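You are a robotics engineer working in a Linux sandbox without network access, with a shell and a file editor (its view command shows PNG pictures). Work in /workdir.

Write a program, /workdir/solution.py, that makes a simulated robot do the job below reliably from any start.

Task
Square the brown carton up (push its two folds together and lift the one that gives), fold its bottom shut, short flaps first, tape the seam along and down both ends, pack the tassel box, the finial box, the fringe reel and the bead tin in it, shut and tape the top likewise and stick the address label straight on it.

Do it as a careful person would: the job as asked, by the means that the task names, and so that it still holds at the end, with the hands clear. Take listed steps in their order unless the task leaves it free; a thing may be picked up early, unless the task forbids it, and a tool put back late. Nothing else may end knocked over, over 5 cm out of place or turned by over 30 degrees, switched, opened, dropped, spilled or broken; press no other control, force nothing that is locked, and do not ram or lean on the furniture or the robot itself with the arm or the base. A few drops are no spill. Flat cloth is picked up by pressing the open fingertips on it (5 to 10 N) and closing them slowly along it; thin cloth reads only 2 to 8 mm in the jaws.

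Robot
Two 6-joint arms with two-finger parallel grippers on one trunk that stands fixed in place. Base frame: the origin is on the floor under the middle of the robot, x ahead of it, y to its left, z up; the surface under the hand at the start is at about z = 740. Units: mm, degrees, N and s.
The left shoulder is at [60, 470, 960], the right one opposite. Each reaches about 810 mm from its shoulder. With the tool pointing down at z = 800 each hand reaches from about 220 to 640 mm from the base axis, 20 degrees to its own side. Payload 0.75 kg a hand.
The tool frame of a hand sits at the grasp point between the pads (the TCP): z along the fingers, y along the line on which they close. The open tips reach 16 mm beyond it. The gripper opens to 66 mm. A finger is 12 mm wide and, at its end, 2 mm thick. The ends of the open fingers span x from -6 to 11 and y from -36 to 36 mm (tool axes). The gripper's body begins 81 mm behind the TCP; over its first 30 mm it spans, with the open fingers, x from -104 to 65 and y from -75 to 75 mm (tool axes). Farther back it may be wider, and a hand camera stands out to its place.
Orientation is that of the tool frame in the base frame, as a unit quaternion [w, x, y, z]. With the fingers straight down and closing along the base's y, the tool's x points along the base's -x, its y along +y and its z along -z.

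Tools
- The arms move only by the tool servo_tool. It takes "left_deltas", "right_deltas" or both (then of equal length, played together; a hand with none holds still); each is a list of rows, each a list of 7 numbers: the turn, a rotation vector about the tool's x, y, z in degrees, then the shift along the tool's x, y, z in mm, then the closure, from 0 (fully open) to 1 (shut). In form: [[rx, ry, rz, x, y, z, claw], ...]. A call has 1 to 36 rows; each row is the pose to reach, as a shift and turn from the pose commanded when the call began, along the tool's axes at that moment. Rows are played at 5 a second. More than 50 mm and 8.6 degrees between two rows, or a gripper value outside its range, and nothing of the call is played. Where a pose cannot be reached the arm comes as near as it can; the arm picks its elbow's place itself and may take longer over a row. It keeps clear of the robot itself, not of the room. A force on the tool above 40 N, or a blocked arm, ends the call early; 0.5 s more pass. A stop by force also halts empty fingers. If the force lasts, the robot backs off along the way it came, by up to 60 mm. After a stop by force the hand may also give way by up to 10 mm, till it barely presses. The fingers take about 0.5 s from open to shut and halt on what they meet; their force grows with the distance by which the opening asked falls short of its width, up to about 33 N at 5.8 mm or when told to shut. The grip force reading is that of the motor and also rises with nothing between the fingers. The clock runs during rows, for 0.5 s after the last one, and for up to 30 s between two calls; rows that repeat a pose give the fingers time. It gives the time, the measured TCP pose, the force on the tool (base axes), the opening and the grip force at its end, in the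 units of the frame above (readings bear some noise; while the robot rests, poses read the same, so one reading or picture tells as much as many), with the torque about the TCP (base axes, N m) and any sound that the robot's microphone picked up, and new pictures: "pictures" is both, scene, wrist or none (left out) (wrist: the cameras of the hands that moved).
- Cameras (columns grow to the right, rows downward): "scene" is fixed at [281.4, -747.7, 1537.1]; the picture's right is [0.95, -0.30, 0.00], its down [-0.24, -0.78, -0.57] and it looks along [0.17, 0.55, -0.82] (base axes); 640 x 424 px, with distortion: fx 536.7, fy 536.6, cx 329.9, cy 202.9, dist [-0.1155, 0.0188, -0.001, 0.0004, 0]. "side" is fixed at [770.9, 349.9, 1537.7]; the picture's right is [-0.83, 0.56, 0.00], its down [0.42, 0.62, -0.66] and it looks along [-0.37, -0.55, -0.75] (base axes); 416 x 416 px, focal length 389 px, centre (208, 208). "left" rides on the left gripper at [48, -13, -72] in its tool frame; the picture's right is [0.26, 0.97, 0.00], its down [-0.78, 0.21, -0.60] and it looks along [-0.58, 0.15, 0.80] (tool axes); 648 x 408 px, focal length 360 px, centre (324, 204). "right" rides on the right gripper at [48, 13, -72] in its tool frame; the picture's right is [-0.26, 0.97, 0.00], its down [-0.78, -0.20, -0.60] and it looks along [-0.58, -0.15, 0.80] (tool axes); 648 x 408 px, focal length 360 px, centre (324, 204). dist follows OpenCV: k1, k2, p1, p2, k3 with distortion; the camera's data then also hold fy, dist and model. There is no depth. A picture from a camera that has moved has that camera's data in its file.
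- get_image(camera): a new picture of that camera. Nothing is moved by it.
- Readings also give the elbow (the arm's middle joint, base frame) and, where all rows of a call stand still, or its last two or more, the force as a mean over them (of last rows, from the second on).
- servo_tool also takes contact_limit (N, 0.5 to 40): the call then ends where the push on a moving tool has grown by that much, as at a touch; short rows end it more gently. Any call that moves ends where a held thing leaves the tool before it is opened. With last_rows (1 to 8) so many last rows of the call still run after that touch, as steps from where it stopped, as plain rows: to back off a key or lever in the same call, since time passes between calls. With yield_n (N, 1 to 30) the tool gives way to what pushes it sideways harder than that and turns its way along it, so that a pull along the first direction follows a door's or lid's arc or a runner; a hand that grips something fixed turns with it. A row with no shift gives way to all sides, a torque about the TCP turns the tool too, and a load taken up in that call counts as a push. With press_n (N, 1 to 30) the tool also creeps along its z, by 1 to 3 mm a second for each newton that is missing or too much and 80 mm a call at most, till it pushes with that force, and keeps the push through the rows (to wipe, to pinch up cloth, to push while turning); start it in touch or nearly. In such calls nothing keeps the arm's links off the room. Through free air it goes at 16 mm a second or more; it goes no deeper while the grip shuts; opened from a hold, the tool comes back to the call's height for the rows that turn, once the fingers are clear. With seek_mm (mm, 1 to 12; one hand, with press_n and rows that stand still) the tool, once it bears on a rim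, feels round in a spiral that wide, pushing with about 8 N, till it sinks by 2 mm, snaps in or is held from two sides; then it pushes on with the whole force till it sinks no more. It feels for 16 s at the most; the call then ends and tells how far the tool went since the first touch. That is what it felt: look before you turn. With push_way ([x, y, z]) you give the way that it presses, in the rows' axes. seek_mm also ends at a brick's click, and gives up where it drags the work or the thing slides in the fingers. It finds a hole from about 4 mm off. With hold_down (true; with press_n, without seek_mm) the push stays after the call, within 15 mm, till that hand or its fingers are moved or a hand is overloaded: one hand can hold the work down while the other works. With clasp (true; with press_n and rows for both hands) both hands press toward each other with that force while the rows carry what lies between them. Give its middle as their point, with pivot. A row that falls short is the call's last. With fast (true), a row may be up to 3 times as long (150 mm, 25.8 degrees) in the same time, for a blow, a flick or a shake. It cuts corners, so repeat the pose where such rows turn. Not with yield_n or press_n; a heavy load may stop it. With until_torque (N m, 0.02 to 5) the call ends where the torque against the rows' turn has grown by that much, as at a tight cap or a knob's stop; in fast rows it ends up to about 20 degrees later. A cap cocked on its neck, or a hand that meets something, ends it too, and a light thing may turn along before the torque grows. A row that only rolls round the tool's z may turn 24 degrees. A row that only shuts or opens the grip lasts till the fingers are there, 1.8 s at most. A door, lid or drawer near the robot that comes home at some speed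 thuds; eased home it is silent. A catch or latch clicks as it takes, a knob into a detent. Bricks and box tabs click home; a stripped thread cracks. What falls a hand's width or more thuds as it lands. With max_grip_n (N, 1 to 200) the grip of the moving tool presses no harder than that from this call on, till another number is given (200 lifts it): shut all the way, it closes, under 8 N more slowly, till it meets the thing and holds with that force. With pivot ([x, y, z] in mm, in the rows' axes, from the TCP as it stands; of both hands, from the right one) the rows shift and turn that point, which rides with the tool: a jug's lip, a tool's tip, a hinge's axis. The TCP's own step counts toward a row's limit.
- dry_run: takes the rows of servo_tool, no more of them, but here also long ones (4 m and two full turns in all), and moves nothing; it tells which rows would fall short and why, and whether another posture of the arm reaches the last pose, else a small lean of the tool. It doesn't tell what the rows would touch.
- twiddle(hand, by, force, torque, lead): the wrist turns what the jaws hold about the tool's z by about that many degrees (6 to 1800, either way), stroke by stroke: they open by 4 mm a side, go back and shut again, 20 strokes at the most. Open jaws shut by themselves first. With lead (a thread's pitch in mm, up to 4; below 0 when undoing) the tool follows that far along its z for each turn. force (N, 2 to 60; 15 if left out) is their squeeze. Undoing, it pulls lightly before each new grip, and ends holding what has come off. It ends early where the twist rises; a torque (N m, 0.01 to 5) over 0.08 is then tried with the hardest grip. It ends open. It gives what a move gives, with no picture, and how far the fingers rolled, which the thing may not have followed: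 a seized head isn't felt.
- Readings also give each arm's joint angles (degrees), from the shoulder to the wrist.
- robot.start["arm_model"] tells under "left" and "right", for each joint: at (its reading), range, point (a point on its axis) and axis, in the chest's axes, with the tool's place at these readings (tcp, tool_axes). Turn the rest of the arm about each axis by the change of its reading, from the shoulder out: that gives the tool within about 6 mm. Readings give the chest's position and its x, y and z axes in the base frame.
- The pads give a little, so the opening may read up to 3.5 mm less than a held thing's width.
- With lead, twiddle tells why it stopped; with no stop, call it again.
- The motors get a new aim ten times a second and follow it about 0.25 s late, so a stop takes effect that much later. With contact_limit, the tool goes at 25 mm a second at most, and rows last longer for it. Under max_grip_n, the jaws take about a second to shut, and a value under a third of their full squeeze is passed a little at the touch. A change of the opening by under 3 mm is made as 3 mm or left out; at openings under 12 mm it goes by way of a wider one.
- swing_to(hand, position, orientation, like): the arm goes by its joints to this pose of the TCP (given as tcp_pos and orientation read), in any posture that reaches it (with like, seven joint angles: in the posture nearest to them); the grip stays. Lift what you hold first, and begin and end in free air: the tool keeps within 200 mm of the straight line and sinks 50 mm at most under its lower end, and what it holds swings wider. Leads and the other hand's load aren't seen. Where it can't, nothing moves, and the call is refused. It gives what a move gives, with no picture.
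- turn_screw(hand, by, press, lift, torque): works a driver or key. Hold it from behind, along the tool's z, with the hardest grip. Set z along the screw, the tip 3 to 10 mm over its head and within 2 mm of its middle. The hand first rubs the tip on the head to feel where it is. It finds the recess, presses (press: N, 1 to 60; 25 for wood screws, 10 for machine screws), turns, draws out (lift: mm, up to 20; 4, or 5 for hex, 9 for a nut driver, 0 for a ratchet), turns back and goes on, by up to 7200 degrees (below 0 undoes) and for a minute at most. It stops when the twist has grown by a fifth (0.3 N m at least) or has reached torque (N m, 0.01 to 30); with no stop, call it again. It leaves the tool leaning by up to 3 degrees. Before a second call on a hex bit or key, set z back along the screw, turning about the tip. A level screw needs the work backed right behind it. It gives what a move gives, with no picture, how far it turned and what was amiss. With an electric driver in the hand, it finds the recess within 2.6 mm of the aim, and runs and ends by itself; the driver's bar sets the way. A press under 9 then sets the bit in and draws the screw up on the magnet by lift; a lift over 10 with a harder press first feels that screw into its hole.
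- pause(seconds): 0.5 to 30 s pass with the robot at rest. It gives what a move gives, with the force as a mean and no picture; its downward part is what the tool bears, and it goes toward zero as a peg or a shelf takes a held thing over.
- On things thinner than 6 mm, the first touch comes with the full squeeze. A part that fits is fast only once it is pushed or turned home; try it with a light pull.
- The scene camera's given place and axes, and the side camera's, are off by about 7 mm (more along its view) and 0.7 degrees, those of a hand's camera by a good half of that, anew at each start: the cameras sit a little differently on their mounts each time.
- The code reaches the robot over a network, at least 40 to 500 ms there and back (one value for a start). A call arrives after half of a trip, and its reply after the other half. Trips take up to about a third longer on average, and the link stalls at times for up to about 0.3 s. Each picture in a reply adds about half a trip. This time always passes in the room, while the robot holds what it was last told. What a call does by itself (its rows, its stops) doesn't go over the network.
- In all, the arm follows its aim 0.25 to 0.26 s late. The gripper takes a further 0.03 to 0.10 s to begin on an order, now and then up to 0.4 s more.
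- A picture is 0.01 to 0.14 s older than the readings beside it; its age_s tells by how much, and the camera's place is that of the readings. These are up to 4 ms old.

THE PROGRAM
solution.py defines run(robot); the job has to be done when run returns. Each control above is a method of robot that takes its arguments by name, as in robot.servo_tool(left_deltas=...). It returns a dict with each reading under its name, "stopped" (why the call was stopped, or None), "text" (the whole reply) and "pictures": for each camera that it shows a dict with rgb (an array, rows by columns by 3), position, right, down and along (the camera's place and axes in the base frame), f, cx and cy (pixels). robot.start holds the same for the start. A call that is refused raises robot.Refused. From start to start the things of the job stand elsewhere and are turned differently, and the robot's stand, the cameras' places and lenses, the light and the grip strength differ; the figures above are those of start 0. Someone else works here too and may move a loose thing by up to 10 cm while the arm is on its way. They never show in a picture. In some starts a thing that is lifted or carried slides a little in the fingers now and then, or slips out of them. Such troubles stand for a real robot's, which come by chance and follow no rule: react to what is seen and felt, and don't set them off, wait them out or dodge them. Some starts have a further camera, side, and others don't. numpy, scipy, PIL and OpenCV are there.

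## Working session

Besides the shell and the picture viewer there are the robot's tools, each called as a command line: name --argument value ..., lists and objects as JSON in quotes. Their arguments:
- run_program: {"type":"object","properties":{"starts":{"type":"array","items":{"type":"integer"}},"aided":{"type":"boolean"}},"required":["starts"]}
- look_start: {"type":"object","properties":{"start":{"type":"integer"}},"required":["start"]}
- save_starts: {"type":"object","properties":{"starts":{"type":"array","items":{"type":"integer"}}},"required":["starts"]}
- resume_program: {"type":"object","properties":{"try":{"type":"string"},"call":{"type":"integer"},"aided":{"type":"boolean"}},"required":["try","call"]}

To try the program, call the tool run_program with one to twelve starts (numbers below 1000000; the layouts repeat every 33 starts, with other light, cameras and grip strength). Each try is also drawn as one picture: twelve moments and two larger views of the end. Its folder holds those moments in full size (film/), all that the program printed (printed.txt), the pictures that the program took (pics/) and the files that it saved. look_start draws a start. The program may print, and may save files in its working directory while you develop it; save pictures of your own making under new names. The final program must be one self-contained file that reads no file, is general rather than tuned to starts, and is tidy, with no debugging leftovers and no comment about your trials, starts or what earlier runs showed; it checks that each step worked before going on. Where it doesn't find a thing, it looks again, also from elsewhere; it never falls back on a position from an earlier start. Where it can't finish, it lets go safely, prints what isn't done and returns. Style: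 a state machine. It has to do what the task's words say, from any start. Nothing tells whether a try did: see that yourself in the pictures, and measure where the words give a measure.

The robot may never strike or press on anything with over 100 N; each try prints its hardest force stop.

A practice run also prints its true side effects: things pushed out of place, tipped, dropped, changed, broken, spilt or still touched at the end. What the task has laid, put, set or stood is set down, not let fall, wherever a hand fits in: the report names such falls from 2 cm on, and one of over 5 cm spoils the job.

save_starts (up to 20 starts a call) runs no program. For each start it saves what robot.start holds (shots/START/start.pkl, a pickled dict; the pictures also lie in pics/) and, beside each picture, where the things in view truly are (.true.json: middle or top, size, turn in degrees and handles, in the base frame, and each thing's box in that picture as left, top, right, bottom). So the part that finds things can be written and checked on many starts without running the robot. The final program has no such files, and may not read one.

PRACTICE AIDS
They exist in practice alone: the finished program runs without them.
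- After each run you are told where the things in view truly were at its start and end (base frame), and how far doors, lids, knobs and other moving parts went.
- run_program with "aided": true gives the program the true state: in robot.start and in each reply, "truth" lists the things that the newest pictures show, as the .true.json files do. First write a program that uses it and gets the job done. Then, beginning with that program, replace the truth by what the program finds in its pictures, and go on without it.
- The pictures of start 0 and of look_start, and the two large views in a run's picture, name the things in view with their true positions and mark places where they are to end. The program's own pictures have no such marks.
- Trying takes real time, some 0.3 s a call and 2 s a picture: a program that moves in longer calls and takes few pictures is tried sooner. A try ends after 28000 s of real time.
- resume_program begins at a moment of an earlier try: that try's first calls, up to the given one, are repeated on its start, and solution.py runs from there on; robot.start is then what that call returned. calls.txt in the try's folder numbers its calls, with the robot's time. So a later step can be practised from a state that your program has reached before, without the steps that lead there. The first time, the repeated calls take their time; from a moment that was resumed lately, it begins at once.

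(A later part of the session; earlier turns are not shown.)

```bash
cd /workdir && ls runs/103_start252 && ls runs/103_start252/pics | wc -l && cat runs/103_start252/printed.txt | tail -20 && tail -30 runs/103_start252/calls.txt && cat src/30_seeing.py
```

```text
calls.txt
film
film.png
pics
printed.txt
solution.py
224
pack: the finial box is nowhere to be seen
pack: the finial box is nowhere to be seen
pack: the finial box is nowhere to be seen
pack: the finial box is nowhere to be seen
pack: the finial box is nowhere to be seen
Not done: the job from the step 'pack' at the carton's top on (cannot pack the finial box).
318 727.9 s servo_tool
319 728.1 s get_image
320 730.6 s servo_tool
321 730.8 s get_image
322 733.9 s servo_tool
323 734.1 s get_image
324 737.4 s servo_tool
325 737.6 s get_image
326 740.3 s servo_tool
327 740.5 s get_image
328 743.4 s servo_tool
329 743.6 s get_image
330 749.0 s servo_tool
331 749.3 s get_image
332 752.1 s servo_tool
333 752.3 s get_image
334 755.5 s servo_tool
335 755.7 s get_image
336 759.0 s servo_tool
337 759.2 s get_image
338 761.6 s servo_tool
339 762.5 s swing_to
340 763.9 s servo_tool
341 764.8 s swing_to
342 766.1 s servo_tool
343 767.0 s swing_to
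344 768.4 s servo_tool
345 769.3 s swing_to
346 775.0 s servo_tool
347 778.6 s servo_tool
# ---------------------------------------------------------------- seeing
# A thing is a set of convex parts. It is first spotted by its colour; then its outline is fitted to the pictures.

FINGERS_IN_VIEW = (((0, 78), (212, 78), (240, 115), (232, 155), (105, 408), (0, 408)),
                   ((408, 185), (425, 146), (458, 143), (648, 232), (648, 408), (428, 408)))  # open; left camera
FINGER_TINT = vec(0.97, 1, 1)
TINTS = {"table": ((110, 205), (0.06, 0.52), 0.08),  # hue, saturation, least value
         "tan": ((17, 47), (0.2, 0.6), 0.25), "yellow": ((45, 75), (0.15, 1), 0.2), "red": ((335, 14), (0.25, 1), 0.2),
         "purple": ((235, 320), (0.12, 1), 0.12), "blue": ((195, 235), (0.45, 1), 0.12)}
ERROR_SPREAD = vec(1.5, 0.6, 0.6, 3, 1.2, 1.5, 5, 5, 3, 3, 3, 3, 0.3, 0.3, 0.3)
CELL = 2.5  # of the map of the table
MAP = np.stack(np.meshgrid(np.arange(130, 830, CELL), np.arange(-880, 520, CELL), 0.0), -1)[:, :, 0]


def covered(size, parts, margin=0):
    """The mask that convex sets of pixels cover."""
    mask = np.zeros(size, np.uint8)
    for pixels in parts:
        cv2.fillConvexPoly(mask, cv2.convexHull(np.round(np.clip(pixels, -9e3, 9e3) * 8).astype(np.int32)), 1, shift=3)
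    return cv2.dilate(mask, np.ones((2 * margin + 1,) * 2, np.uint8)) > 0


def sample(image, pixels, order=0, outside=0):
    return map_coordinates(image, [pixels[..., 1], pixels[..., 0]], order=order, cval=outside)


class Shot:
    """A picture of a hand's camera."""

    def __init__(self, arm, picture, other_balls):
        self.arm, self.joints = arm, arm.read
        axes = np.column_stack([picture[name] for name in ("right", "down", "along")])
        self.mount = arm.forward(arm.read).inverse() @ Pose(picture["position"], axes)
        self.focal, self.centre = picture["f"], vec(picture["cx"], picture["cy"]) - 0.5
        self.raw = cv2.GaussianBlur(np.float32(picture["rgb"]) / 255, (0, 0), 0.7)
        self.size = self.raw.shape[:2]
        fingers = covered(self.size, [vec(*corners) for corners in FINGERS_IN_VIEW])[:, ::-arm.side]
        other_arm = self.cover([block(middle, [1.8 * radius] * 3) for middle, radius in zip(*other_balls)], 6)
        self.free = ~fingers & ~other_arm
        arm.greys.append(np.median(self.raw[fingers], axis=0) + 1e-3)

    @cached_property
    def rgb(self):
        """The picture without the camera's colour cast, which shows in the grey fingers."""
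        cast = np.median([grey / grey.mean() for grey in self.arm.greys], axis=0)
        return np.minimum(self.raw * np.float32(FINGER_TINT / cast), 1)

    @cached_property
    def hsv(self):
        return cv2.cvtColor(self.rgb, cv2.COLOR_RGB2HSV)

    def camera(self):
        errors = self.arm.errors
        return self.arm.true_pose(self.joints) @ Pose(self.mount.p + errors[9:12], turn(errors[12:]) @ self.mount.R)

    def depth(self, points):
        return self.camera().inverse()(points)[..., 2]

    def project(self, points, camera=None):
        local = (camera or self.camera()).inverse()(points)
        return self.focal * local[..., :2] / np.maximum(local[..., 2:], 20) + self.centre

    def cover(self, parts, margin=0):
        camera = self.camera()
        ahead = [part for part in parts if camera.inverse()(part)[:, 2].max() > 30]
        return covered(self.size, [self.project(part, camera) for part in ahead], margin)

    def shows(self, point):
        return self.depth(point) > 30 and sample(self.free, self.project(block(point, (90, 90, 0)))).all()

    def colours(self, pixels):
        return np.stack([sample(self.rgb[..., channel], pixels, 1) for channel in range(3)], -1)

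    def tinted(self, tint):
        hue, saturation, value = np.moveaxis(self.hsv, 2, 0)
        if tint == "white":
            table = np.median(np.append(value[self.tinted("table")], 0.6))
            return (value > 0.45 + 0.55 * table) & (saturation < 0.25)
        if tint == "not white":
            return ~self.tinted("white")
        if tint == "pale":  # glare bleaches yellow
            return self.tinted("white") | self.tinted("yellow")
        (low, high), (weakest, strongest), darkest = TINTS[tint]
        of_hue = (hue - low) % 360 <= (high - low) % 360
        return of_hue & (saturation >= weakest) & (saturation <= strongest) & (value >= darkest)

    def beside(self, things):
        """Where the picture is free of the robot and of these things."""
        return self.free & ~self.cover([part for thing in things for part in thing.parts()], 3)


class Look:
    """How a kind of thing shows.

    Its shape gives convex parts for x, y, yaw and `more` values, each a usual value and its spread; the last `loose`
    parts are too rough to be fitted. It is spotted by marks of a tint on a ground, at one of its yaws.
    `up` tells which side of it is up.
    """

    def __init__(self, shape, marks, tint, yaws, more=(), ground="table", loose=0, up=None, size=None):
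        self.shape, self.marks, self.tint, self.yaws, self.size = shape, marks, tint, yaws, size
        self.more, self.ground, self.loose, self.up = np.reshape(more, (-1, 2)), ground, loose, up


class Thing:
    """A thing of some look at some place."""

    def __init__(self, look, x, y, yaw):
        self.look = look
        self.guess = vec(x, y, yaw, *look.more[:, 0])
        self.spread = vec(100, 100, 30 if len(look.yaws) > 1 else 0.01, *look.more[:, 1])
        self.values = self.guess.copy()

    def parts(self):
        return self.look.shape(*self.values)

    @property
    def place(self):
        return on_table(*self.values[:3])


def on_table(x, y, yaw):
    return Pose((x, y, TABLE), rot_z(yaw))


def rigid(*parts):
    """The shape of a thing whose parts are given round the middle of its foot."""
    return lambda x, y, yaw: [on_table(x, y, yaw)(part) for part in parts]


def tint_maps(shots, height, tints, others):
    """For the map's cells at a height: whether any picture shows them, and the share in which they have each tint."""
    counts, *votes = np.zeros((1 + len(tints), *MAP.shape[:2]), np.float32)
    for shot in shots:
        pixels = shot.project(MAP + height * UP)
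        seen = sample(shot.beside(others), pixels) & (shot.depth(MAP + height * UP) > 30)
        counts += seen
        for tint, vote in zip(tints, votes):
            vote += seen & sample(shot.tinted(tint), pixels)
    return [np.minimum(counts, 1), *(vote / np.maximum(counts, 1) for vote in votes)]


def spot(shots, look, others=(), count=3):
    """The things of a look where its marks fit the pictures best, each with a score of up to 1."""
    def mean(image, mask):
        return cv2.filter2D(image, -1, mask / mask.sum(), borderType=cv2.BORDER_CONSTANT)

    height = TABLE + np.mean([mark[:, 2].max() for mark in look.marks])
    seen, own, ground = tint_maps(shots, height, (look.tint, look.ground), others)
    half = int(max(np.linalg.norm(mark[:, :2], axis=1).max() for mark in look.marks) / CELL) + 9
    scores = []
    for yaw in look.yaws:
        outline = [(mark @ rot_z(yaw).T)[:, :2] / CELL + half for mark in look.marks]
        inside, near, far = (covered((2 * half + 1,) * 2, outline, margin) for margin in (0, 2, 7))
        scores.append(mean(own, inside) * mean(ground - own, far & ~near) / np.maximum(mean(seen, far & ~near), 0.5))
    best, found = np.max(scores, axis=0), []
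    for _ in range(count):
        _, score, _, (column, row) = cv2.minMaxLoc(best)
        yaw = look.yaws[np.argmax([image[row, column] for image in scores])]
        found.append((score, Thing(look, *MAP[row, column, :2], yaw)))
        cv2.circle(best, (column, row), 14, 0, -1)
    return found


class Sighting:
    """Where a picture shows the outline of a thing, sought within a reach in pixels of where it should be."""

    def __init__(self, shot, thing, reach, others=()):
        self.shot, self.thing = shot, thing
        parts = thing.parts()
        corners = np.vstack(parts)
        pixels, depths = shot.project(corners), shot.depth(corners)
        self.slack = max(2, 1.5 * shot.focal / max(depths.mean(), 100))  # the pixels by which a good fit may miss
        ends, shares, first = [np.zeros((0, 2), int)], [np.zeros(0)], 0
        for part in parts[:len(parts) - thing.look.loose]:
            hull = first + cv2.convexHull(np.float32(pixels[first:first + len(part)]), returnPoints=False).ravel()
            first += len(part)
            for a, b in zip(hull, np.roll(hull, -1)):
                length = np.linalg.norm(pixels[b] - pixels[a])
                if min(depths[[a, b]]) > 50 and length > 3:
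                    count = max(int(length / 8), 1)
                    ends.append(np.tile((a, b), (count, 1)))
                    shares.append((np.arange(count) + 0.5) / count)
        self.ends, self.shares = np.vstack(ends), np.concatenate(shares)
        along = pixels[self.ends[:, 1]] - pixels[self.ends[:, 0]]
        self.normals = along[:, ::-1] * (1, -1) / np.linalg.norm(along, axis=1, keepdims=True)
        self.found = shot.project(self.points(corners))
        free, own = shot.beside(others), shot.cover(parts[:1] if thing.look.tint == "white" else parts)
        self.keep(np.all([sample(free & ~own, self.found + step * self.normals) for step in (2.5, 5)], axis=0))
        self.search(reach, free)

    def keep(self, which):
        self.ends, self.shares, self.normals, self.found = (
            field[which] for field in (self.ends, self.shares, self.normals, self.found))

    def search(self, reach, free):
        """Moves each point to the nearest step from the thing to its ground, and there to the colour between them.

        A point at an edge before some other background neither counts for the thing nor against it.
        """
        shot = self.shot
        ground = shot.tinted("not white" if self.thing.look.tint == "white" else self.thing.look.ground)
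        steps = np.arange(-reach - 3, reach + 4)
        lines = self.found[:, None] + (steps[:, None] + 0.5) * self.normals[:, None]
        outside, inside = (sliding_window_view(sample(mask & free, lines), 7, axis=1) for mask in (ground, ~ground))
        edges = inside[..., :3].all(2) & outside[..., 3:].all(2)
        nearest = np.argmin(np.abs(steps[3:-3]) + 1e3 * ~edges, axis=1)
        within, beyond = (shot.colours(self.found + step * self.normals) for step in (-3, 3))
        plain = np.linalg.norm(within - beyond, axis=1) < 0.12 * np.linalg.norm(within, axis=1)
        self.sought = np.sum(edges.any(1) | plain | outside[:, reach].any(1))
        self.found = self.found + steps[3:-3][nearest, None] * self.normals
        self.keep(edges.any(1))
        fine = np.arange(-3, 3.1, 0.5)
        for _ in range(2):
            lines = self.found[:, None] + fine[:, None] * self.normals[:, None]
            colours = shot.colours(lines)
            step = colours[:, 0] - colours[:, -1]
            share = ((colours - colours[:, -1:]) * step[:, None]).sum(2) / ((step ** 2).sum(1, keepdims=True) + 1e-6)
            self.found = self.found + (np.clip(share, 0, 1).sum(1, keepdims=True) - len(fine) / 2) / 2 * self.normals

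    def points(self, corners):
        shares = self.shares[:, None]
        return (1 - shares) * corners[self.ends[:, 0]] + shares * corners[self.ends[:, 1]]

    def misses(self, camera=None, corners=None):
        """By how many pixels the thing's outline lies outside what the picture shows."""
        points = self.points(np.vstack(self.thing.parts()) if corners is None else corners)
        return ((self.shot.project(points, camera) - self.found) * self.normals).sum(1)


def nudged(values, compute):
    """What is computed with each of the values made a hundredth greater in turn."""
    results = []
    for i in range(len(values)):
        values[i] += 0.01
        results.append(compute())
        values[i] -= 0.01
    return results


def adjust(sightings, scale, arms=()):
    """Moves the things, and the errors of these arms, till the outlines fit; misses beyond the scale count little."""
    sightings = [sighting for sighting in sightings if len(sighting.found)]
    unknowns = {arm: (arm.errors, np.zeros(len(ERROR_SPREAD)), ERROR_SPREAD) for arm in arms}
    unknowns.update({s.thing: (s.thing.values, s.thing.guess, s.thing.spread) for s in sightings})
    if not sightings:
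        return
    bounds = np.cumsum([0, *(len(values) for values, _, _ in unknowns.values())])
    columns = {owner: np.arange(low, high) for owner, low, high in zip(unknowns, bounds, bounds[1:])}
    for _ in range(3):
        values, guess, spread = (np.concatenate(field) for field in zip(*unknowns.values()))
        matrix, slope = np.diag(spread ** -2.0), (values - guess) / spread ** 2
        shapes = {thing: [np.vstack(parts) for parts in (thing.parts(), *nudged(thing.values, thing.parts))]
                  for thing in {s.thing for s in sightings}}
        cameras = {shot: [shot.camera(), *(nudged(shot.arm.errors, shot.camera) if shot.arm in arms else ())]
                   for shot in {s.shot for s in sightings}}
        for s in sightings:
            (camera, *other_cameras), (corners, *other_corners) = cameras[s.shot], shapes[s.thing]
            misses = s.misses(camera, corners)
            changes = 100 * (np.array([*(s.misses(camera, other) for other in other_corners),
                                       *(s.misses(other, corners) for other in other_cameras)]) - misses)
            which = np.r_[columns[s.thing], columns.get(s.shot.arm, np.zeros(0, int))]
            weighted = changes / (1 + (misses / scale) ** 2) / max(scale, 1.5) ** 2
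            matrix[np.ix_(which, which)] += weighted @ changes.T
            slope[which] += weighted @ misses
        step = np.linalg.solve(matrix, slope)
        for owner, (values, _, _) in unknowns.items():
            values -= step[columns[owner]]


def fit(shots, things, reaches=(24, 12, 6, 4), arms=(), others=()):
    """Fits things to pictures, coarse to fine; gives the last sightings."""
    for reach in reaches:
        sightings = [Sighting(shot, thing, reach, [other for other in (*things, *others) if other is not thing])
                     for shot in shots for thing in things]
        adjust(sightings, reach / 4, arms)
    return sightings


def agreement(sightings):
    """The number of outline points that lie where the pictures show an edge, and their share."""
    near = sum(int((np.abs(sighting.misses()) < sighting.slack).sum()) for sighting in sightings)
    return near, near / max(sum(sighting.sought for sighting in sightings), 1)


def locate(shots, looks, others=(), expected=None):
    """The thing of one of these looks that the pictures show, or None; it is first sought where it is expected.

    The standing carton may fit a little worse, since the flaps that it stands on give way. A good has to fit well, or
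    else better than anywhere else, since one corner of a box fits it at a quarter turn as well.
    """
    def worth(thing):
        near, share = agreement(fit(shots, [thing], (30, 15, 8, 4), others=others))
        return share * min(near / 20, 1) * (abs(thing.values[2] - thing.guess[2]) < 40)

    hoped = [] if expected is None else [Thing(look, *expected) for look in looks]
    rated = [(worth(thing), thing) for thing in hoped]
    best = max((fitting for fitting, _ in rated), default=0)
    if best <= (0.85 if looks[0].size else 0.6):
        spotted = [(worth(thing), score, thing) for look in looks for score, thing in spot(shots, look, others)
                   if score > 0.12]
        fair = [(fitting, thing) for fitting, thing in rated if fitting > (0.52 if thing.look.up in STANDING else 0.6)]
        rated = [(fitting * score, thing) for fitting, score, thing in spotted if fitting > max(best, 0.55)] or fair
    return max(rated, key=lambda pair: pair[0], default=(0, None))[1]


def view(arm, eye, target, roll=0.0):
    """The hand's pose that has its camera at the eye, with the target between and above the fingertips."""
    along, right = unit((-0.58, -0.15 * arm.side, 0.8)), unit((-0.26 * arm.side, 0.97, 0))
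    mount = Pose((48, 13 * arm.side, -72), axes_zy(along, np.cross(along, right)))
    sight = vec(*target) - vec(*eye)
    outward = heading(azimuth(vec(*target) - arm.shoulder) + roll)
    return Pose(eye, axes_zy(sight, outward + UP)) @ Pose((0, 0, 0), rot_x(-10)) @ mount.inverse()
```

```bash
cd /workdir && cat src/35_things.py && cat src/60_goods.py
```

```text
# ---------------------------------------------------------------- the things of the job
# The carton's frame: origin amid the walls, x to the left wall, y to the back wall, z to the top.
# Any other thing's frame: origin amid its foot, x along its length, z up.

LENGTH, WIDTH, CARD, FLAP, SLOT = 240.0, 170.0, 3.5, 85.0, 3.0  # inside measures; the card's thickness
LONG_HINGE, SHORT_HINGE = 51.0, 47.0  # from the walls' middle
STANDING = {"bottom": 876.0, "top": 792.5}  # the height of the walls' middle with that end up
FLAT = 2.0  # degrees between the walls of the flat carton
FLAT_LENGTH = LENGTH + WIDTH
GOODS = {"tassel box": (90, 48, 30), "finial box": (75, 45, 35), "fringe reel": (54, 54, 38), "bead tin": (54, 54, 34)}
LABEL = (114.5, 76.5, 75.0)  # the third is its height on the feeder; its x runs from the free end onto the feeder


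def carton_parts(carton, wall=90.0, top=(0, 0, 0, 0), bottom=(0, 0, 0, 0)):
    """Walls and flaps, going round from the front over the left; a flap's angle is 0 in line with its wall."""
    parts = []
    for i, way in enumerate((0, 180 - wall, 180, -wall)):
        length, depth, hinge = (WIDTH, LENGTH, SHORT_HINGE) if i % 2 else (LENGTH, WIDTH, LONG_HINGE)
        inward = heading((180 - wall, 180, -wall, 0)[i])
        side = carton @ Pose(-depth / 2 * inward, rot_z(way)) @ Pose((0, -CARD / 2, 0))
        parts.append(side(block((0, 0, 0), (length, CARD, 2 * hinge))))
        for sign, angle in ((1, top[i]), (-1, bottom[i])):
            flap = side @ Pose((0, 0, sign * hinge), rot_x(-sign * angle))
            parts.append(flap(block((0, 0, sign * FLAP / 2), (length - 2 * SLOT, CARD, FLAP))))
    return parts


def pose_of(stance):
    """A stance is x, y, z, yaw and the roll about the carton's length."""
    return Pose(stance[:3], rot_z(stance[3]) @ rot_x(stance[4]))


def stance_of(up, x, y, yaw, wall=90.0):
    """That of the carton with an end up, or its side: then x, y is the middle of the wall that it lies on."""
    if up in STANDING:
        return vec(x, y, STANDING[up], yaw, 180 * (up == "bottom"))
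    c, s = cos_sin(wall)
    return vec(*on_table(x, y, yaw)((-c * WIDTH / 2, 0, CARD + s * WIDTH / 2)), yaw, 90)


def lying_look(wall, spread, bottom=0):
    def shape(x, y, yaw, wall):
        return carton_parts(pose_of(stance_of("side", x, y, yaw, wall)), wall, bottom=[bottom] * 4)

    c, s = cos_sin(wall)
    marks = [block((-c * WIDTH / 2, -bottom / 2, 5), (LENGTH + c * WIDTH, 268 - bottom, 10 + s * WIDTH))]
    return Look(shape, marks, "tan", range(45, 136, 3), [(wall, spread)], up="side")


def standing_look(end, short, far, near, wall=90):
    """The carton with that end up, and its short flaps and each long one there at about these angles."""
    def shape(x, y, yaw, wall, *flaps):
        return carton_parts(Pose((x, y, STANDING[end]), rot_z(yaw)), wall, flaps, [90 * (end == "top")] * 4)

    marks = [block((0, 0, STANDING[end] - TABLE), (LENGTH, WIDTH, 1))]
    angles = [(wall, 6), (far, 6), (short, 4), (near, 6), (short, 4)]
    return Look(shape, marks, "tan", range(70, 161, 6), angles, up=end)


def sheet_look(height):
    """The label alone, level at a height."""
    sheet = LABEL_SHEET + (height - TABLE) * UP
    return Look(rigid(sheet), [sheet], "white", range(0, 180, 5), ground="not white")


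def good_look(name, tint, tipped=False):
    """If it is tipped, a box lies on its long side and a round good with its axis along x."""
    length, width, height = GOODS[name]
    box = length > width
    size = ((length, height, width) if box else (height, width, length)) if tipped else GOODS[name]
    part = (block if box else drum)((0, 0, 0), GOODS[name]) @ (rot_x if box else rot_y)(90 * tipped) + size[2] / 2 * UP
    if tint == "white":
        part = drum((0, 0, height), (length - 3, width - 3, 0.1))
    return Look(rigid(part), [part], tint, range(0, 180, 180 if size[0] == size[1] else 10), size=size)


GUN_HANDLE = np.vstack([block((-91.3, -17, 29), size) for size in ((122.5, 22, 26), (122.5, 16, 32))])
GUN_PARTS = (drum((35.5, 10.5, 29), (108, 108, 49)), GUN_HANDLE, drum((140.5, -49.5, 29), (23.5, 23.5, 52)),
             block((-10, -4, 2), (76, 62, 4)), block((102, -22, 27), (70, 56, 54)))
LABEL_SHEET = block((0, 0, 0), (*LABEL[:2], 0.1))
FEEDER_PARTS = (LABEL_SHEET + LABEL[2] * UP, block((26, 0, LABEL[2] / 2), (118, 120, LABEL[2] - 1)))
GOOD_LOOKS = {name: [good_look(name, top), good_look(name, side, tipped=True)]
              for name, top, side in (("tassel box", "purple", "purple"), ("fringe reel", "tan", "red"),
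                                      ("finial box", "pale", "pale"), ("bead tin", "white", "blue"))}
GOOD_LOOKS["bead tin"].append(good_look("bead tin", "blue"))  # with its lid down
LOOKS = {"carton": lying_look(FLAT, 0.3),
         "label": Look(rigid(*FEEDER_PARTS), FEEDER_PARTS[:1], "white", range(-85, 91, 5), ground="not white", loose=1),
         "tape gun": Look(rigid(*GUN_PARTS), [drum((35.5, 10.5, 29), (72, 72, 50)), GUN_HANDLE],
                          "red", range(-90, 91, 5), loose=2),
         **{name: looks[0] for name, looks in GOOD_LOOKS.items()}}
# ---------------------------------------------------------------- the goods

GENTLE_GRIP, FULL_GRIP = 12, 200
HOLD_DEPTH = 25.0  # how far the fingertips reach down a good's sides
HOLD_LEAN = 15.0
CRAMPED = -4.0  # the ease under which a good cannot be taken where it lies
FLOOR = TABLE + 2 * CARD
STOWAGE = {"tassel box": (38, 19, None),  # mm across the carton, the tilt it goes in with, and what it stands on
           "finial box": (-37, -18, None),
           "fringe reel": (45, 23, "tassel box"),
           "bead tin": (-38, -18, "finial box")}


class Hold:
    """A good in one hand's fingers, which lean along it."""

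    def __init__(self, scene, name, arm, lean):
        self.robot, self.name, self.look, self.arm, self.lean = scene.robot, name, scene[name].look, arm, lean
        self.level = min(self.look.size[2] - HOLD_DEPTH, self.look.size[2] / 2 - 6)  # of the fingertips over its foot
        self.tries = 0  # at setting it down

    def way(self, place, above=0.0, gap=None, more_lean=0.0):
        return Way(place @ tip_at((0, 0, self.level + above), aim(0, self.lean + more_lean)), gap=gap)

    def thing_at(self, place):
        return Thing(self.look, *place.p[:2], place.yaw)

    def turns(self, place):
        """The good's place, turned in each way in which the hand can take it."""
        length, width, _ = self.look.size
        return [place @ Pose((0, 0, 0), rot_z(angle)) for angle in range(0, 360, 15 if length == width else 180)]

    def ease(self, place):
        """Over 0 if the joints have room and the hand is clear of the neighbours on its way down."""
        arm = self.arm
        track = max(arm.postures([self.way(place, above).pose for above in (0, 20, 65)]), key=lambda track: track[0][4])
        free = min(self.robot.clearance(arm, q, leave_out=(self.name, "table")) for q in track[:2])
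        return min(arm.track_room(track) - 5, np.abs(track[:, 4]).min() - 5, free, 15)

    def best_turn(self, place):
        outward = azimuth(place.p - self.arm.shoulder)
        return max(self.turns(place), key=lambda turned: self.ease(turned) - abs(wrap(turned.yaw - outward)) / 30)

    def best_ease(self, place):
        return self.ease(self.best_turn(place))

    def hover(self, place):
        place = self.best_turn(place)
        self.robot.travel(**{self.arm.name: [self.way(place, 65, OPENING), self.way(place)]})

    def slide(self, start, end):
        """Presses the fingertips on the good and draws it over the table."""
        def way(place, axes, above=0.0, push=0.0):
            return Way(tip_at(place((0, 0, self.look.size[2] + above)), axes), push=-push * UP)

        def ease(axes):
            track = arm.best_track([way(place, axes).pose for place in (start, end)])
            free = min(robot.clearance(arm, q, leave_out=(self.name, "table")) for q in track)
            return min(arm.track_room(track) - 5, np.abs(track[:, 4]).min() - 5, free, 10) - 10 * axes[2, 2]

        robot, arm = self.robot, self.arm
        robot.set_gap(arm, 14)
        axes = max((aim(towards, lean, 180 * (lean > HOLD_LEAN))  # so the rubber edge of the tips is the lower one
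                    for towards in range(0, 360, 20) for lean in (12, 25, 35)), key=ease)
        robot.travel(**{arm.name: [way(start, axes, 90), way(start, axes), way(end, axes)]})
        robot.go(arm, way(start, axes, 3), way(start, axes, 0, 7), way(end, axes, 0, 7), way(end, axes, 6), speed=50)
        robot.go(arm, way(end, axes, 90), Way(gap=OPENING), speed=100)

    def pick(self, place):
        """Takes the good from under the hand and lifts it a little; its width tells whether it is tipped."""
        robot, arm = self.robot, self.arm
        place = min(self.turns(place), key=lambda turned: self.way(turned).pose.apart(arm.aimed)[1])
        for heights in ((40, 12), (0,)):
            robot.move(*({arm.name: self.way(place, above)} for above in heights), {"rows": 1}, speed=70)
            if arm.lag[2] > 7:
                robot.go(arm, self.way(place, 65), speed=100)
                raise Snag(f"a finger has met something on its way down to the {self.name}")
        robot.move({arm.name: Way(gap=0)}, {"rows": 5}, max_grip_n=GENTLE_GRIP)
        looks = [look for look in (self.look, *GOOD_LOOKS[self.name]) if -11 < arm.gap - look.size[1] < 4]
        if not looks:
            let_go(robot, arm, OPENING)
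            raise Trouble(f"the {self.name} is not between the fingers")
        self.look, arm.held, (length, width, height) = looks[0], arm.gap, looks[0].size
        arm.carried = np.array([(x, 0, TIP + self.level - height / 2, width * 0.6) for x in (-length / 4, length / 4)])
        robot.go(arm, self.way(place, 60), speed=100)

    def put(self, place):
        """Sets the good down, unless something is felt in the way."""
        robot, arm, place = self.robot, self.arm, self.best_turn(place)
        robot.travel(**{arm.name: [self.way(place, 55), self.way(place)]})
        robot.move({arm.name: self.way(place, 16)}, {"rows": 1}, speed=60)
        free = arm.lag[2] < 9
        if free:
            robot.go(arm, self.way(place, -2), speed=30)
            let_go(robot, arm, OPENING)
        robot.go(arm, self.way(place, 65), speed=100)
        if not free:
            raise Trouble(f"something lies where the {self.name} is to go")

    @property
    def fit_to_stow(self):
        return self.arm is self.robot.left and self.lean == HOLD_LEAN


def hold_for(scene, name, place):
    """The hold that a good is stowed in, or else one that reaches it."""
    holds = [Hold(scene, name, arm, lean) for arm in scene.robot.arms.values() for lean in (HOLD_LEAN, 25, 35)]
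    return max(holds, key=lambda hold: min(hold.best_ease(place), 0))


def let_go(robot, arm, gap):
    arm.empty()
    arm.gap_goal = arm.gap
    robot.move({arm.name: Way(gap=gap)}, {"rows": 3}, max_grip_n=FULL_GRIP)


def stow(hold, stance, heights):
    """Sets the good that is held into the carton, given the heights of those that are in it.

    A box on either side and a round good on each box leave the short flaps room to be bent down inside.
    The hand is nearly as wide as the carton, so it keeps to the middle and tilts the good to its side.
    A good that has slid in the fingers touches down early, so each try allows for more of that.
    """
    def way(above):
        return hold.way(place.shifted(above * UP), more_lean=above * 0.07)

    robot, arm, (across, tilt, under) = hold.robot, hold.arm, STOWAGE[hold.name]
    floor, inward = Pose((*stance[:2], FLOOR), rot_z(stance[3] + 180)), (0, 8, -6)[(hold.tries - 1) % 3]
    level = heights.get(under, 0) + hold.look.size[1] / 2 * cos_sin(abs(tilt))[1]
    place = floor @ Pose((0, across - np.sign(across) * inward, level), rot_x(tilt))
    column = [way(above) for above in np.linspace(215 - level, 12, 5)]
    try:
        robot.travel(left=column)
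        robot.go(arm, *column[1:], speed=90)
        short = arm.lag[2]
        if short < 8:
            robot.go(arm, way(-2), speed=30)
        if short < 4 + 4 * hold.tries:
            let_go(robot, arm, arm.gap + 14)
    except Slip:
        if (np.abs(floor.inverse()(arm.pose.p)[:2]) > (80, 55)).any():
            raise
        let_go(robot, arm, 40)
        column = [way for way in column if way.pose.p[2] > arm.pose.p[2] - 5]
    robot.go(arm, *column[::-1], speed=120)
    if arm.held:
        raise Trouble(f"something keeps the {hold.name} from going down into the carton")
```

```bash
cd /workdir && cat src/39_scene.py && sed -n 1,400p src/85_job.py && ls runs/103_start252/pics | tail -50 | tr '\n' ' '
```

```text
class Scene:
    """The things as they were last seen; the robot keeps clear of them."""

    def __init__(self, robot):
        self.robot, self.things = robot, {}

    def __getitem__(self, name):
        return self.things[name]

    def note(self, name, thing):
        self.things[name] = thing
        self.robot.things[name] = Solid(thing.place, *map(thing.place.inverse(), thing.parts()))

    def forget(self, name):
        self.things.pop(name, None)
        self.robot.things.pop(name, None)

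    def others(self, name):
        return [thing for other, thing in self.things.items() if other != name]

    def see(self, name, shots, looks=None):
        """Seeks a thing in these pictures, first where and as it should be; tells whether it is there."""
        known = self.things.get(name)
        expected, usual = (known.values[:3], known.look) if known else (None, LOOKS[name])
        thing = locate(shots, looks or [usual], self.others(name), expected)
        if not thing and name in GOODS:
            thing = locate(shots, [look for look in GOOD_LOOKS[name] if look is not usual], self.others(name), expected)
        if thing:
            self.note(name, thing)
        return thing is not None

    def search(self, name, looks=None):
        """Looks down on where a thing was last seen, then on one spot after another; gives the pictures."""
        hands = HANDS[::-1] if name == "tape gun" else HANDS
        spots = [(hand, spot) for hand in hands for spot in LOOKOUTS[hand]]
        if name in self.things:
            spots.insert(0, (hands[0], self[name].values[:2]))
        for hand, spot in spots:
            arm = self.robot.arms[hand]
            if not arm.busy:
                shots = look_from(self.robot, **{hand: overview(self.robot, arm, spot)})
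                if self.see(name, shots, looks):
                    return shots
        raise Trouble(f"the {name} is nowhere to be seen")

    def confirm(self, names):
        """Looks whether these things still lie where they were seen, and seeks those that do not."""
        robot, shots = self.robot, []
        for name in names:
            if name in self.things and not any(shot.shows(self[name].place.p) for shot in shots):
                stand_by(robot, robot.right)
                shots += look_from(robot, left=overview(robot, robot.left, self[name].place.p))
            if not (shots and self.see(name, shots)):
                self.search(name)

    def approach(self, name, go_near):
        """Gives a thing's place once a last look shows it where `go_near`, which gives the hand it used, has gone.

        If that look cannot make it out, two looks from afar will do.
        """
        if name not in self.things:
            self.search(name)
        looks = 0
        for _ in range(6):
            before = self[name]
            sure = self.see(name, [snap(self.robot, go_near(before.place))]) or looks > 1
            if not sure:
                self.search(name)
            *shift, turned = self[name].values[:3] - before.values[:3]
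            still = np.hypot(*shift) < 10 and abs(wrap(turned, 180)) < 10 and self[name].look is before.look
            if sure and still:
                return self[name].place
            looks = (looks + 1) * still
        raise Trouble(f"the {name} does not keep still")
# ---------------------------------------------------------------- the job

FOLD_PUSH = 17.0  # N at the first try
STARTED = 10.0  # degrees between the walls, from which a light push opens them further
SQUARED = 60.0  # degrees between the walls, from which the clasp does the rest
DROOPS = (2, 2, 4, 0)  # degrees of the gun in the fingers that each strip on a seam allows for
TRIES = 4  # at a step
DRAGS = 6  # of the flat carton
MOST_TROUBLES = 12


class Job:
    """A state machine. A state acts, checks and names the next state; after a trouble it comes again."""

    def __init__(self, link):
        self.robot = Robot(link)
        self.scene = Scene(self.robot)
        self.table = self.plan = self.gun_home = self.gun_level = self.hold = self.picked_at = self.label_grip = None
        self.doubts = []  # the looks that the carton may have since it was handled
        self.shots = []  # the last pictures of it
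        self.packed = {}  # the height of each good in the carton
        self.snags = []  # the places at which a good could not be taken
        self.gun_out = False
        self.tries = Counter()
        self.begin("bottom")

    def begin(self, end):
        self.end = end  # of the carton, which is to be closed next
        self.short, self.rests = 0, dict.fromkeys(HANDS, 0)  # the angles of its short flaps and of each hand's long one
        self.level = False  # the short flaps are taken to lie low enough for the long ones
        self.unbroken = False  # a strip of tape has been heard to run all the way

    def run(self):
        state, troubles = self.survey, 0
        try:
            while state:
                try:
                    state = state()
                except Trouble as why:
                    print(f"{state.__name__}: {why}")
                    troubles += 1
                    if troubles > MOST_TROUBLES:
                        raise GiveUp("too much has gone wrong")
                    self.recover()
        except GiveUp as why:
            print(f"Not done: the job from the step '{state.__name__}' at the carton's {self.end} on ({why}).")
            self.withdraw()

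    def attempt(self, step, most=TRIES):
        self.tries[step, self.end] += 1
        if self.tries[step, self.end] > most:
            raise GiveUp(f"cannot {step}")
        return self.tries[step, self.end]

    def recover(self):
        """Backs both hands out of whatever they were doing."""
        robot = self.robot
        for arm in robot.arms.values():
            if not arm.held and arm.gap > arm.gap_goal + 8:
                with suppress(Trouble):
                    let_go(robot, arm, OPENING)
        back = {name: Way(arm.pose @ Pose((0, 0, -20))) for name, arm in robot.arms.items()
                if arm.pose.p[2] < 985 or robot.clearance(arm, arm.read) < 50}
        if back:
            with suppress(Trouble):
                robot.move(back, speed=60)
        for arm in robot.arms.values():
            with suppress(Trouble):
                rise = min(1000 - arm.pose.p[2], 200)
                robot.go(arm, *(arm.hover(arm.goal, share * rise) for share in (0.3, 0.6, 1)), speed=100)
                robot.swing(arm, arm.read)

    def withdraw(self):
        """Puts down what is held and takes the hands away."""
        for _ in range(3):
            self.recover()
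            with suppress(Trouble):
                if self.holding():
                    self.set_aside()
                if self.holding_gun():
                    self.lay_gun_down()
                break
        for arm in self.robot.arms.values():
            with suppress(Trouble):
                if not arm.held:
                    stand_by(self.robot, arm)

    # The carton

    def carton(self):
        """The carton; the free hands look at it anew if it has been handled."""
        if self.doubts:
            robot, middle = self.robot, np.vstack(self.scene["carton"].parts()).mean(0)
            free = [arm for arm in robot.arms.values() if not arm.busy]
            self.shots = []
            if len(free) == 1:
                self.shots += look_from(robot, **{free[0].name: carton_view(robot, free[0], middle, -50, 130, 420)})
            self.shots += look_from(robot, **{arm.name: carton_view(robot, arm, middle) for arm in free})
            if not self.scene.see("carton", self.shots, self.doubts):
                self.shots = self.scene.search("carton", self.doubts)
            self.doubts = []
        return self.scene["carton"]

    def expect(self, place, *looks):
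        self.scene.note("carton", Thing(looks[0], *place[:3]))
        self.doubts = list(looks)

    def standing(self, shut=False):
        """The standing carton's look, with the long flaps shut or at rest."""
        return standing_look(self.end, self.short, *((90, 90) if shut else self.rests.values()))

    def stance(self):
        carton = self.carton()
        return stance_of(carton.look.up, *carton.values[:4])

    def is_at(self, place, within):
        return (np.abs(self.carton().values[:3] - place) <= within).all()

    def is_shut(self):
        seam = seam_of(self.stance())
        shut = is_shut(self.shots[-1], seam)
        self.scene.see("carton", self.shots, [self.standing(shut)])
        return shut

    def bring_to(self, place, within=(14, 14, 6)):
        """Slides the standing carton to a place."""
        while not self.is_at(place, within):
            self.attempt("slide the carton", 10)
            look, start = self.carton().look, self.stance()
            self.doubts = [look]
            slide_carton(self.robot, start, stance_of(self.end, *place))
            self.expect(place, look)

    # The goods

    def holding(self):
        return self.hold is not None and self.hold.arm.held > 0 and not self.holding_gun()

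    def fetch(self, name):
        def hover(place):
            hold = self.hold = hold_for(self.scene, name, place)
            stand_by(self.robot, self.robot.other(hold.arm))
            if hold.best_ease(place) > CRAMPED and all(place.apart(snag)[0] > 10 for snag in self.snags):
                hold.hover(place)
                return hold.arm
            self.attempt(f"slide the {name} clear")
            clear = self.plan.way_out(name, place, self.table)
            hold.slide(place, clear)
            self.scene.note(name, hold.thing_at(clear))
            return hover(clear)

        if not self.holding():
            self.picked_at = self.scene.approach(name, hover)
            try:
                self.hold.pick(self.picked_at)
            except Snag:
                self.snags.append(self.picked_at)
                raise

    @contextmanager
    def carrying(self):
        """The good that is held is no thing on the table, unless it slips: then it is taken to lie under the hand."""
        hold = self.hold
        self.scene.forget(hold.name)
        try:
            yield
        except Slip:
            self.scene.note(hold.name, hold.thing_at(Pose(hold.arm.pose.p, self.picked_at.R)))
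            raise

    def set_aside(self):
        """Puts the good that is held where the work leaves it alone, or back if that has not worked.

        The right hand only hands it on.
        """
        hold = self.hold
        hold.tries += 1
        place = self.plan.parking(hold, self.picked_at.p, self.table) if hold.tries % 2 else self.picked_at
        with self.carrying():
            hold.put(place)
        self.scene.note(hold.name, hold.thing_at(place))
        if hold.tries > 1:
            self.scene.confirm([name for name in GOODS if name not in self.packed])

    # The tape gun

    def holding_gun(self):
        return self.robot.right.held == HANDLE_WIDTH

    def fetch_gun(self):
        robot, scene = self.robot, self.scene
        gun = scene.approach("tape gun", lambda place: hover_over_gun(robot, place))
        self.gun_home, self.gun_out = self.gun_home or scene["tape gun"], True
        self.gun_level = feel_handle(robot, gun) * UP
        take_gun(robot, gun.shifted(self.gun_level))
        scene.forget("tape gun")

    def lay_gun_down(self):
        self.scene.forget("tape gun")
        return_gun(self.robot, self.gun_home.place.shifted(self.gun_level))
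        self.scene.note("tape gun", self.gun_home)
        self.gun_out = False

    # The label

    def label_left_behind(self, shots):
        feeder = self.scene["label"]
        label = locate(shots, [feeder.look], self.scene.others("label"), feeder.values)
        return label is not None and label.place.apart(feeder.place)[0] < 20

    # The states

    def survey(self):
        self.attempt("make out the things on the table", 2)
        robot, scene = self.robot, self.scene
        for arm in robot.arms.values():
            robot.swing(arm, arm.read)
        shots = look_round(robot)
        for name, thing in calibrate(shots, list(robot.arms.values())).items():
            scene.note(name, thing)
        for name in LOOKS:
            if name not in scene.things:
                scene.search(name)
        self.table = table_in(shots, scene.things.values())
        return self.make_room

    def make_room(self):
        """Sets aside the goods that are in the way."""
        self.carton()
        self.plan = plan = Plan(self.scene)
        plan.choose_opening()
        if not self.holding() and not plan.in_the_way():
            self.scene.confirm(GOODS)
        names = [name for name in plan.in_the_way() if self.tries[f"set the {name} aside", self.end] < TRIES]
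        if not self.holding() and not names:
            return self.draw_near
        name = self.hold.name if self.holding() else names[0]
        self.attempt(f"set the {name} aside", 2 * TRIES)
        self.fetch(name)
        self.set_aside()
        return self.make_room

    def draw_near(self):
        """Draws the flat carton to where both hands can open it."""
        if self.doubts:
            return self.make_room
        carton, plan = self.carton(), self.plan
        if not plan.drag or self.tries["drag the carton", self.end] == DRAGS:
            return self.square_up
        self.attempt("drag the carton", DRAGS)
        self.doubts = [carton.look]
        self.expect(drag_carton(self.robot, carton.values[:3], plan.drag), lying_look(FLAT, 1))
        return self.draw_near

    def square_up(self):
        carton = self.carton()
        wall = carton.values[3]
        if wall > SQUARED:
            return self.stand_up
        if wall < STARTED:
            tries = self.attempt("make the folds give", 6)
            self.doubts = looks = [lying_look(angle, 8) for angle in (20, 4)]
            start_folds(self.robot, carton.place, max(wall, FLAT), min(FOLD_PUSH + 4 * (tries - 1), 32))
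        else:
            self.attempt("square the carton up")
            self.doubts = looks = [lying_look(angle, 10) for angle in (74, 45, 20)]
            square_carton(self.robot, carton.place, wall)
        self.expect(carton.values, *looks)
        return self.square_up

    def stand_up(self):
        """The clasp also makes the carton truly square."""
        carton = self.carton()
        slant = abs(carton.values[3] - 90)
        if carton.look.up == "bottom" and slant < 10 and self.is_at(STANDING_PLACE, (25, 25, 12)):
            return self.fold_short
        if carton.look.up == "side" and carton.values[3] < SQUARED:
            return self.square_up
        self.attempt("stand the carton on its top", 6)
        start = self.stance()
        self.doubts = looks = [self.standing(), lying_look(74, 10)]
        wide = 25 + 55 * np.tan(np.radians(slant))
        turn_carton(self.robot, start, stance_of("bottom", *STANDING_PLACE), (0, 180), (20, -15), wide)
        self.expect(STANDING_PLACE, *looks)
        return self.stand_up

    def fold_short(self):
        tries = self.attempt("fold the short flaps", 5)
        limp = self.end == "bottom" and not self.short
        if not limp:
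            self.bring_to(STANDING_PLACE if self.end == "bottom" else PACKING_PLACE, (25, 25, 12))
        elif abs(self.carton().values[3] - 90) > 10 or not self.is_at(STANDING_PLACE, (25, 25, 12)):
            return self.stand_up
        place, seam = self.carton().values[:3], seam_of(self.stance())
        self.doubts = [self.standing(), *[standing_look("bottom", 0, 0, 0, 115)] * limp]
        if fold_short_flaps(self.robot, seam, limp, (0, -5, 5)[(tries - 1) % 3]):
            self.doubts[0] = standing_look(self.end, 90, 0, 0)
            if self.is_at(place, (25, 25, 12)):
                self.short, self.level = 90, True
                return self.fold_long
        return self.fold_short

    def fold_long(self):
        if not self.level and not any(self.rests.values()):
            return self.fold_short
        self.attempt("fold the long flaps", 6)
        if self.doubts:
            self.doubts = [self.standing()]
        self.bring_to(self.plan.closing, (9, 9, 4))
        place, seam = self.carton().values[:3], seam_of(self.stance())
        self.doubts, self.level = [self.standing()], False
        fold_long_flaps(self.robot, seam, self.rests)
        self.expect(place + FOLD_DRIFT, self.standing(shut=True), self.standing())
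        return self.tape

    def tape(self):
        """The left hand holds the long flaps down till the tape does."""
        if not self.robot.left.busy:
            return self.put_gun_back
        self.attempt("get at the seam", 7)
        if not self.is_shut():
            raise Trouble("the long flaps are not shut")
        seam, rack = seam_of(self.stance()), np.clip(0.8 * (90 - self.carton().values[3]), -3, 3)
        if None in wall_tilts(self.robot.right, seam):
            raise Trouble("the seam is out of the gun's reach")
        self.doubts = [self.standing(shut=True), self.standing()]
        self.fetch_gun()
        droop = DROOPS[self.attempt("tape the seam", len(DROOPS)) - 1]
        self.unbroken |= tape_seam(self.robot, seam, rack, droop)
        return self.put_gun_back

    def put_gun_back(self):
        if self.gun_out:
            self.attempt("put the tape gun back", 6)
            stand_by(self.robot, self.robot.left)
            if not self.holding_gun():
                self.fetch_gun()
            self.lay_gun_down()
        self.doubts = [self.standing(shut=True), self.standing()]
        return self.check_tape

    def check_tape(self):
        """The strip has to show all the way; unless it was also heard to run unbroken, more of them are laid."""
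        if not self.is_shut():
            return self.fold_long
        robot, seam, strips = self.robot, seam_of(self.stance()), self.tries["tape the seam", self.end]
        end_view = carton_view(robot, robot.right, seam((-60, 0, 0)), 90, 280, 220)
        share = tape_share(self.shots + look_from(robot, right=end_view), seam)
        whole = share == 1 and (self.unbroken or strips > 2)
        if whole or strips >= len(DROOPS):
            if not whole:
                print(f"Not done: the tape on the carton's {self.end} is not whole.")
            return self.turn_over if self.end == "bottom" else self.peel_label
        self.bring_to(self.plan.closing + FOLD_DRIFT, (12, 12, 4))
        hold_down(robot, seam_of(self.stance()))
        self.doubts = [self.standing(shut=True)]
        return self.tape

    def turn_over(self):
        """The carton's outline is much the same whichever side is up, so the tape has to tell."""
        def tape_seen(look):
            fits = self.scene.see("carton", self.shots, [look])
            return fits and tape_share(self.shots, pose_of(self.stance()) @ BOTTOM_SEAM)

        place = self.plan.turning
        looks = [standing_look("top", 0, 0, 0), lying_look(90, 2, 90), self.standing(shut=True)]
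        if self.doubts:
            self.carton()
            self.scene.see("carton", self.shots, [max(looks, key=lambda look: min(tape_seen(look), 0.5))])
        if self.carton().look.up == "top":
            self.begin("top")
            return self.pack
        self.attempt("turn the carton over")
        if self.carton().look.up == "bottom":
            self.bring_to(place, (20, 20, 6))
        start, self.doubts = self.stance(), looks
        turn_carton(self.robot, start, stance_of("top", *place), range(-30, 31, 10), (0, 25))
        self.expect(place, *looks)
        return self.turn_over

    def pack(self):
        for name in GOODS:
            if name not in self.packed:
                self.attempt(f"pack the {name}", 5)
                if self.holding() and not self.is_at(PACKING_PLACE, (15, 15, 8)):
                    self.set_aside()
                self.bring_to(PACKING_PLACE, (15, 15, 8))
                stance = self.stance()
                self.fetch(name)
                if not self.hold.fit_to_stow:
                    self.set_aside()
                    return self.pack
                self.doubts = [self.standing()]
                self.hold.tries += 1
                with self.carrying():
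                    stow(self.hold, stance, self.packed)
                self.packed[name] = self.hold.look.size[2]
                return self.pack
        return self.fold_short

322_right.json 322_right.png 325_right.json 325_right.png 327_right.json 327_right.png 334_left.json 334_left.png 336_left.json 336_left.png 338_left.json 338_left.png 340_left.json 340_left.png 342_left.json 342_left.png 345_left.json 345_left.png 347_left.json 347_left.png 349_right.json 349_right.png 351_right.json 351_right.png 353_right.json 353_right.png 355_right.json 355_right.png 362_left.json 362_left.png 365_left.json 365_left.png 367_left.json 367_left.png 369_left.json 369_left.png 371_left.json 371_left.png 373_left.json 373_left.png 375_left.json 375_left.png 377_right.json 377_right.png 379_right.json 379_right.png 381_right.json 381_right.png 383_right.json 383_right.png 
```

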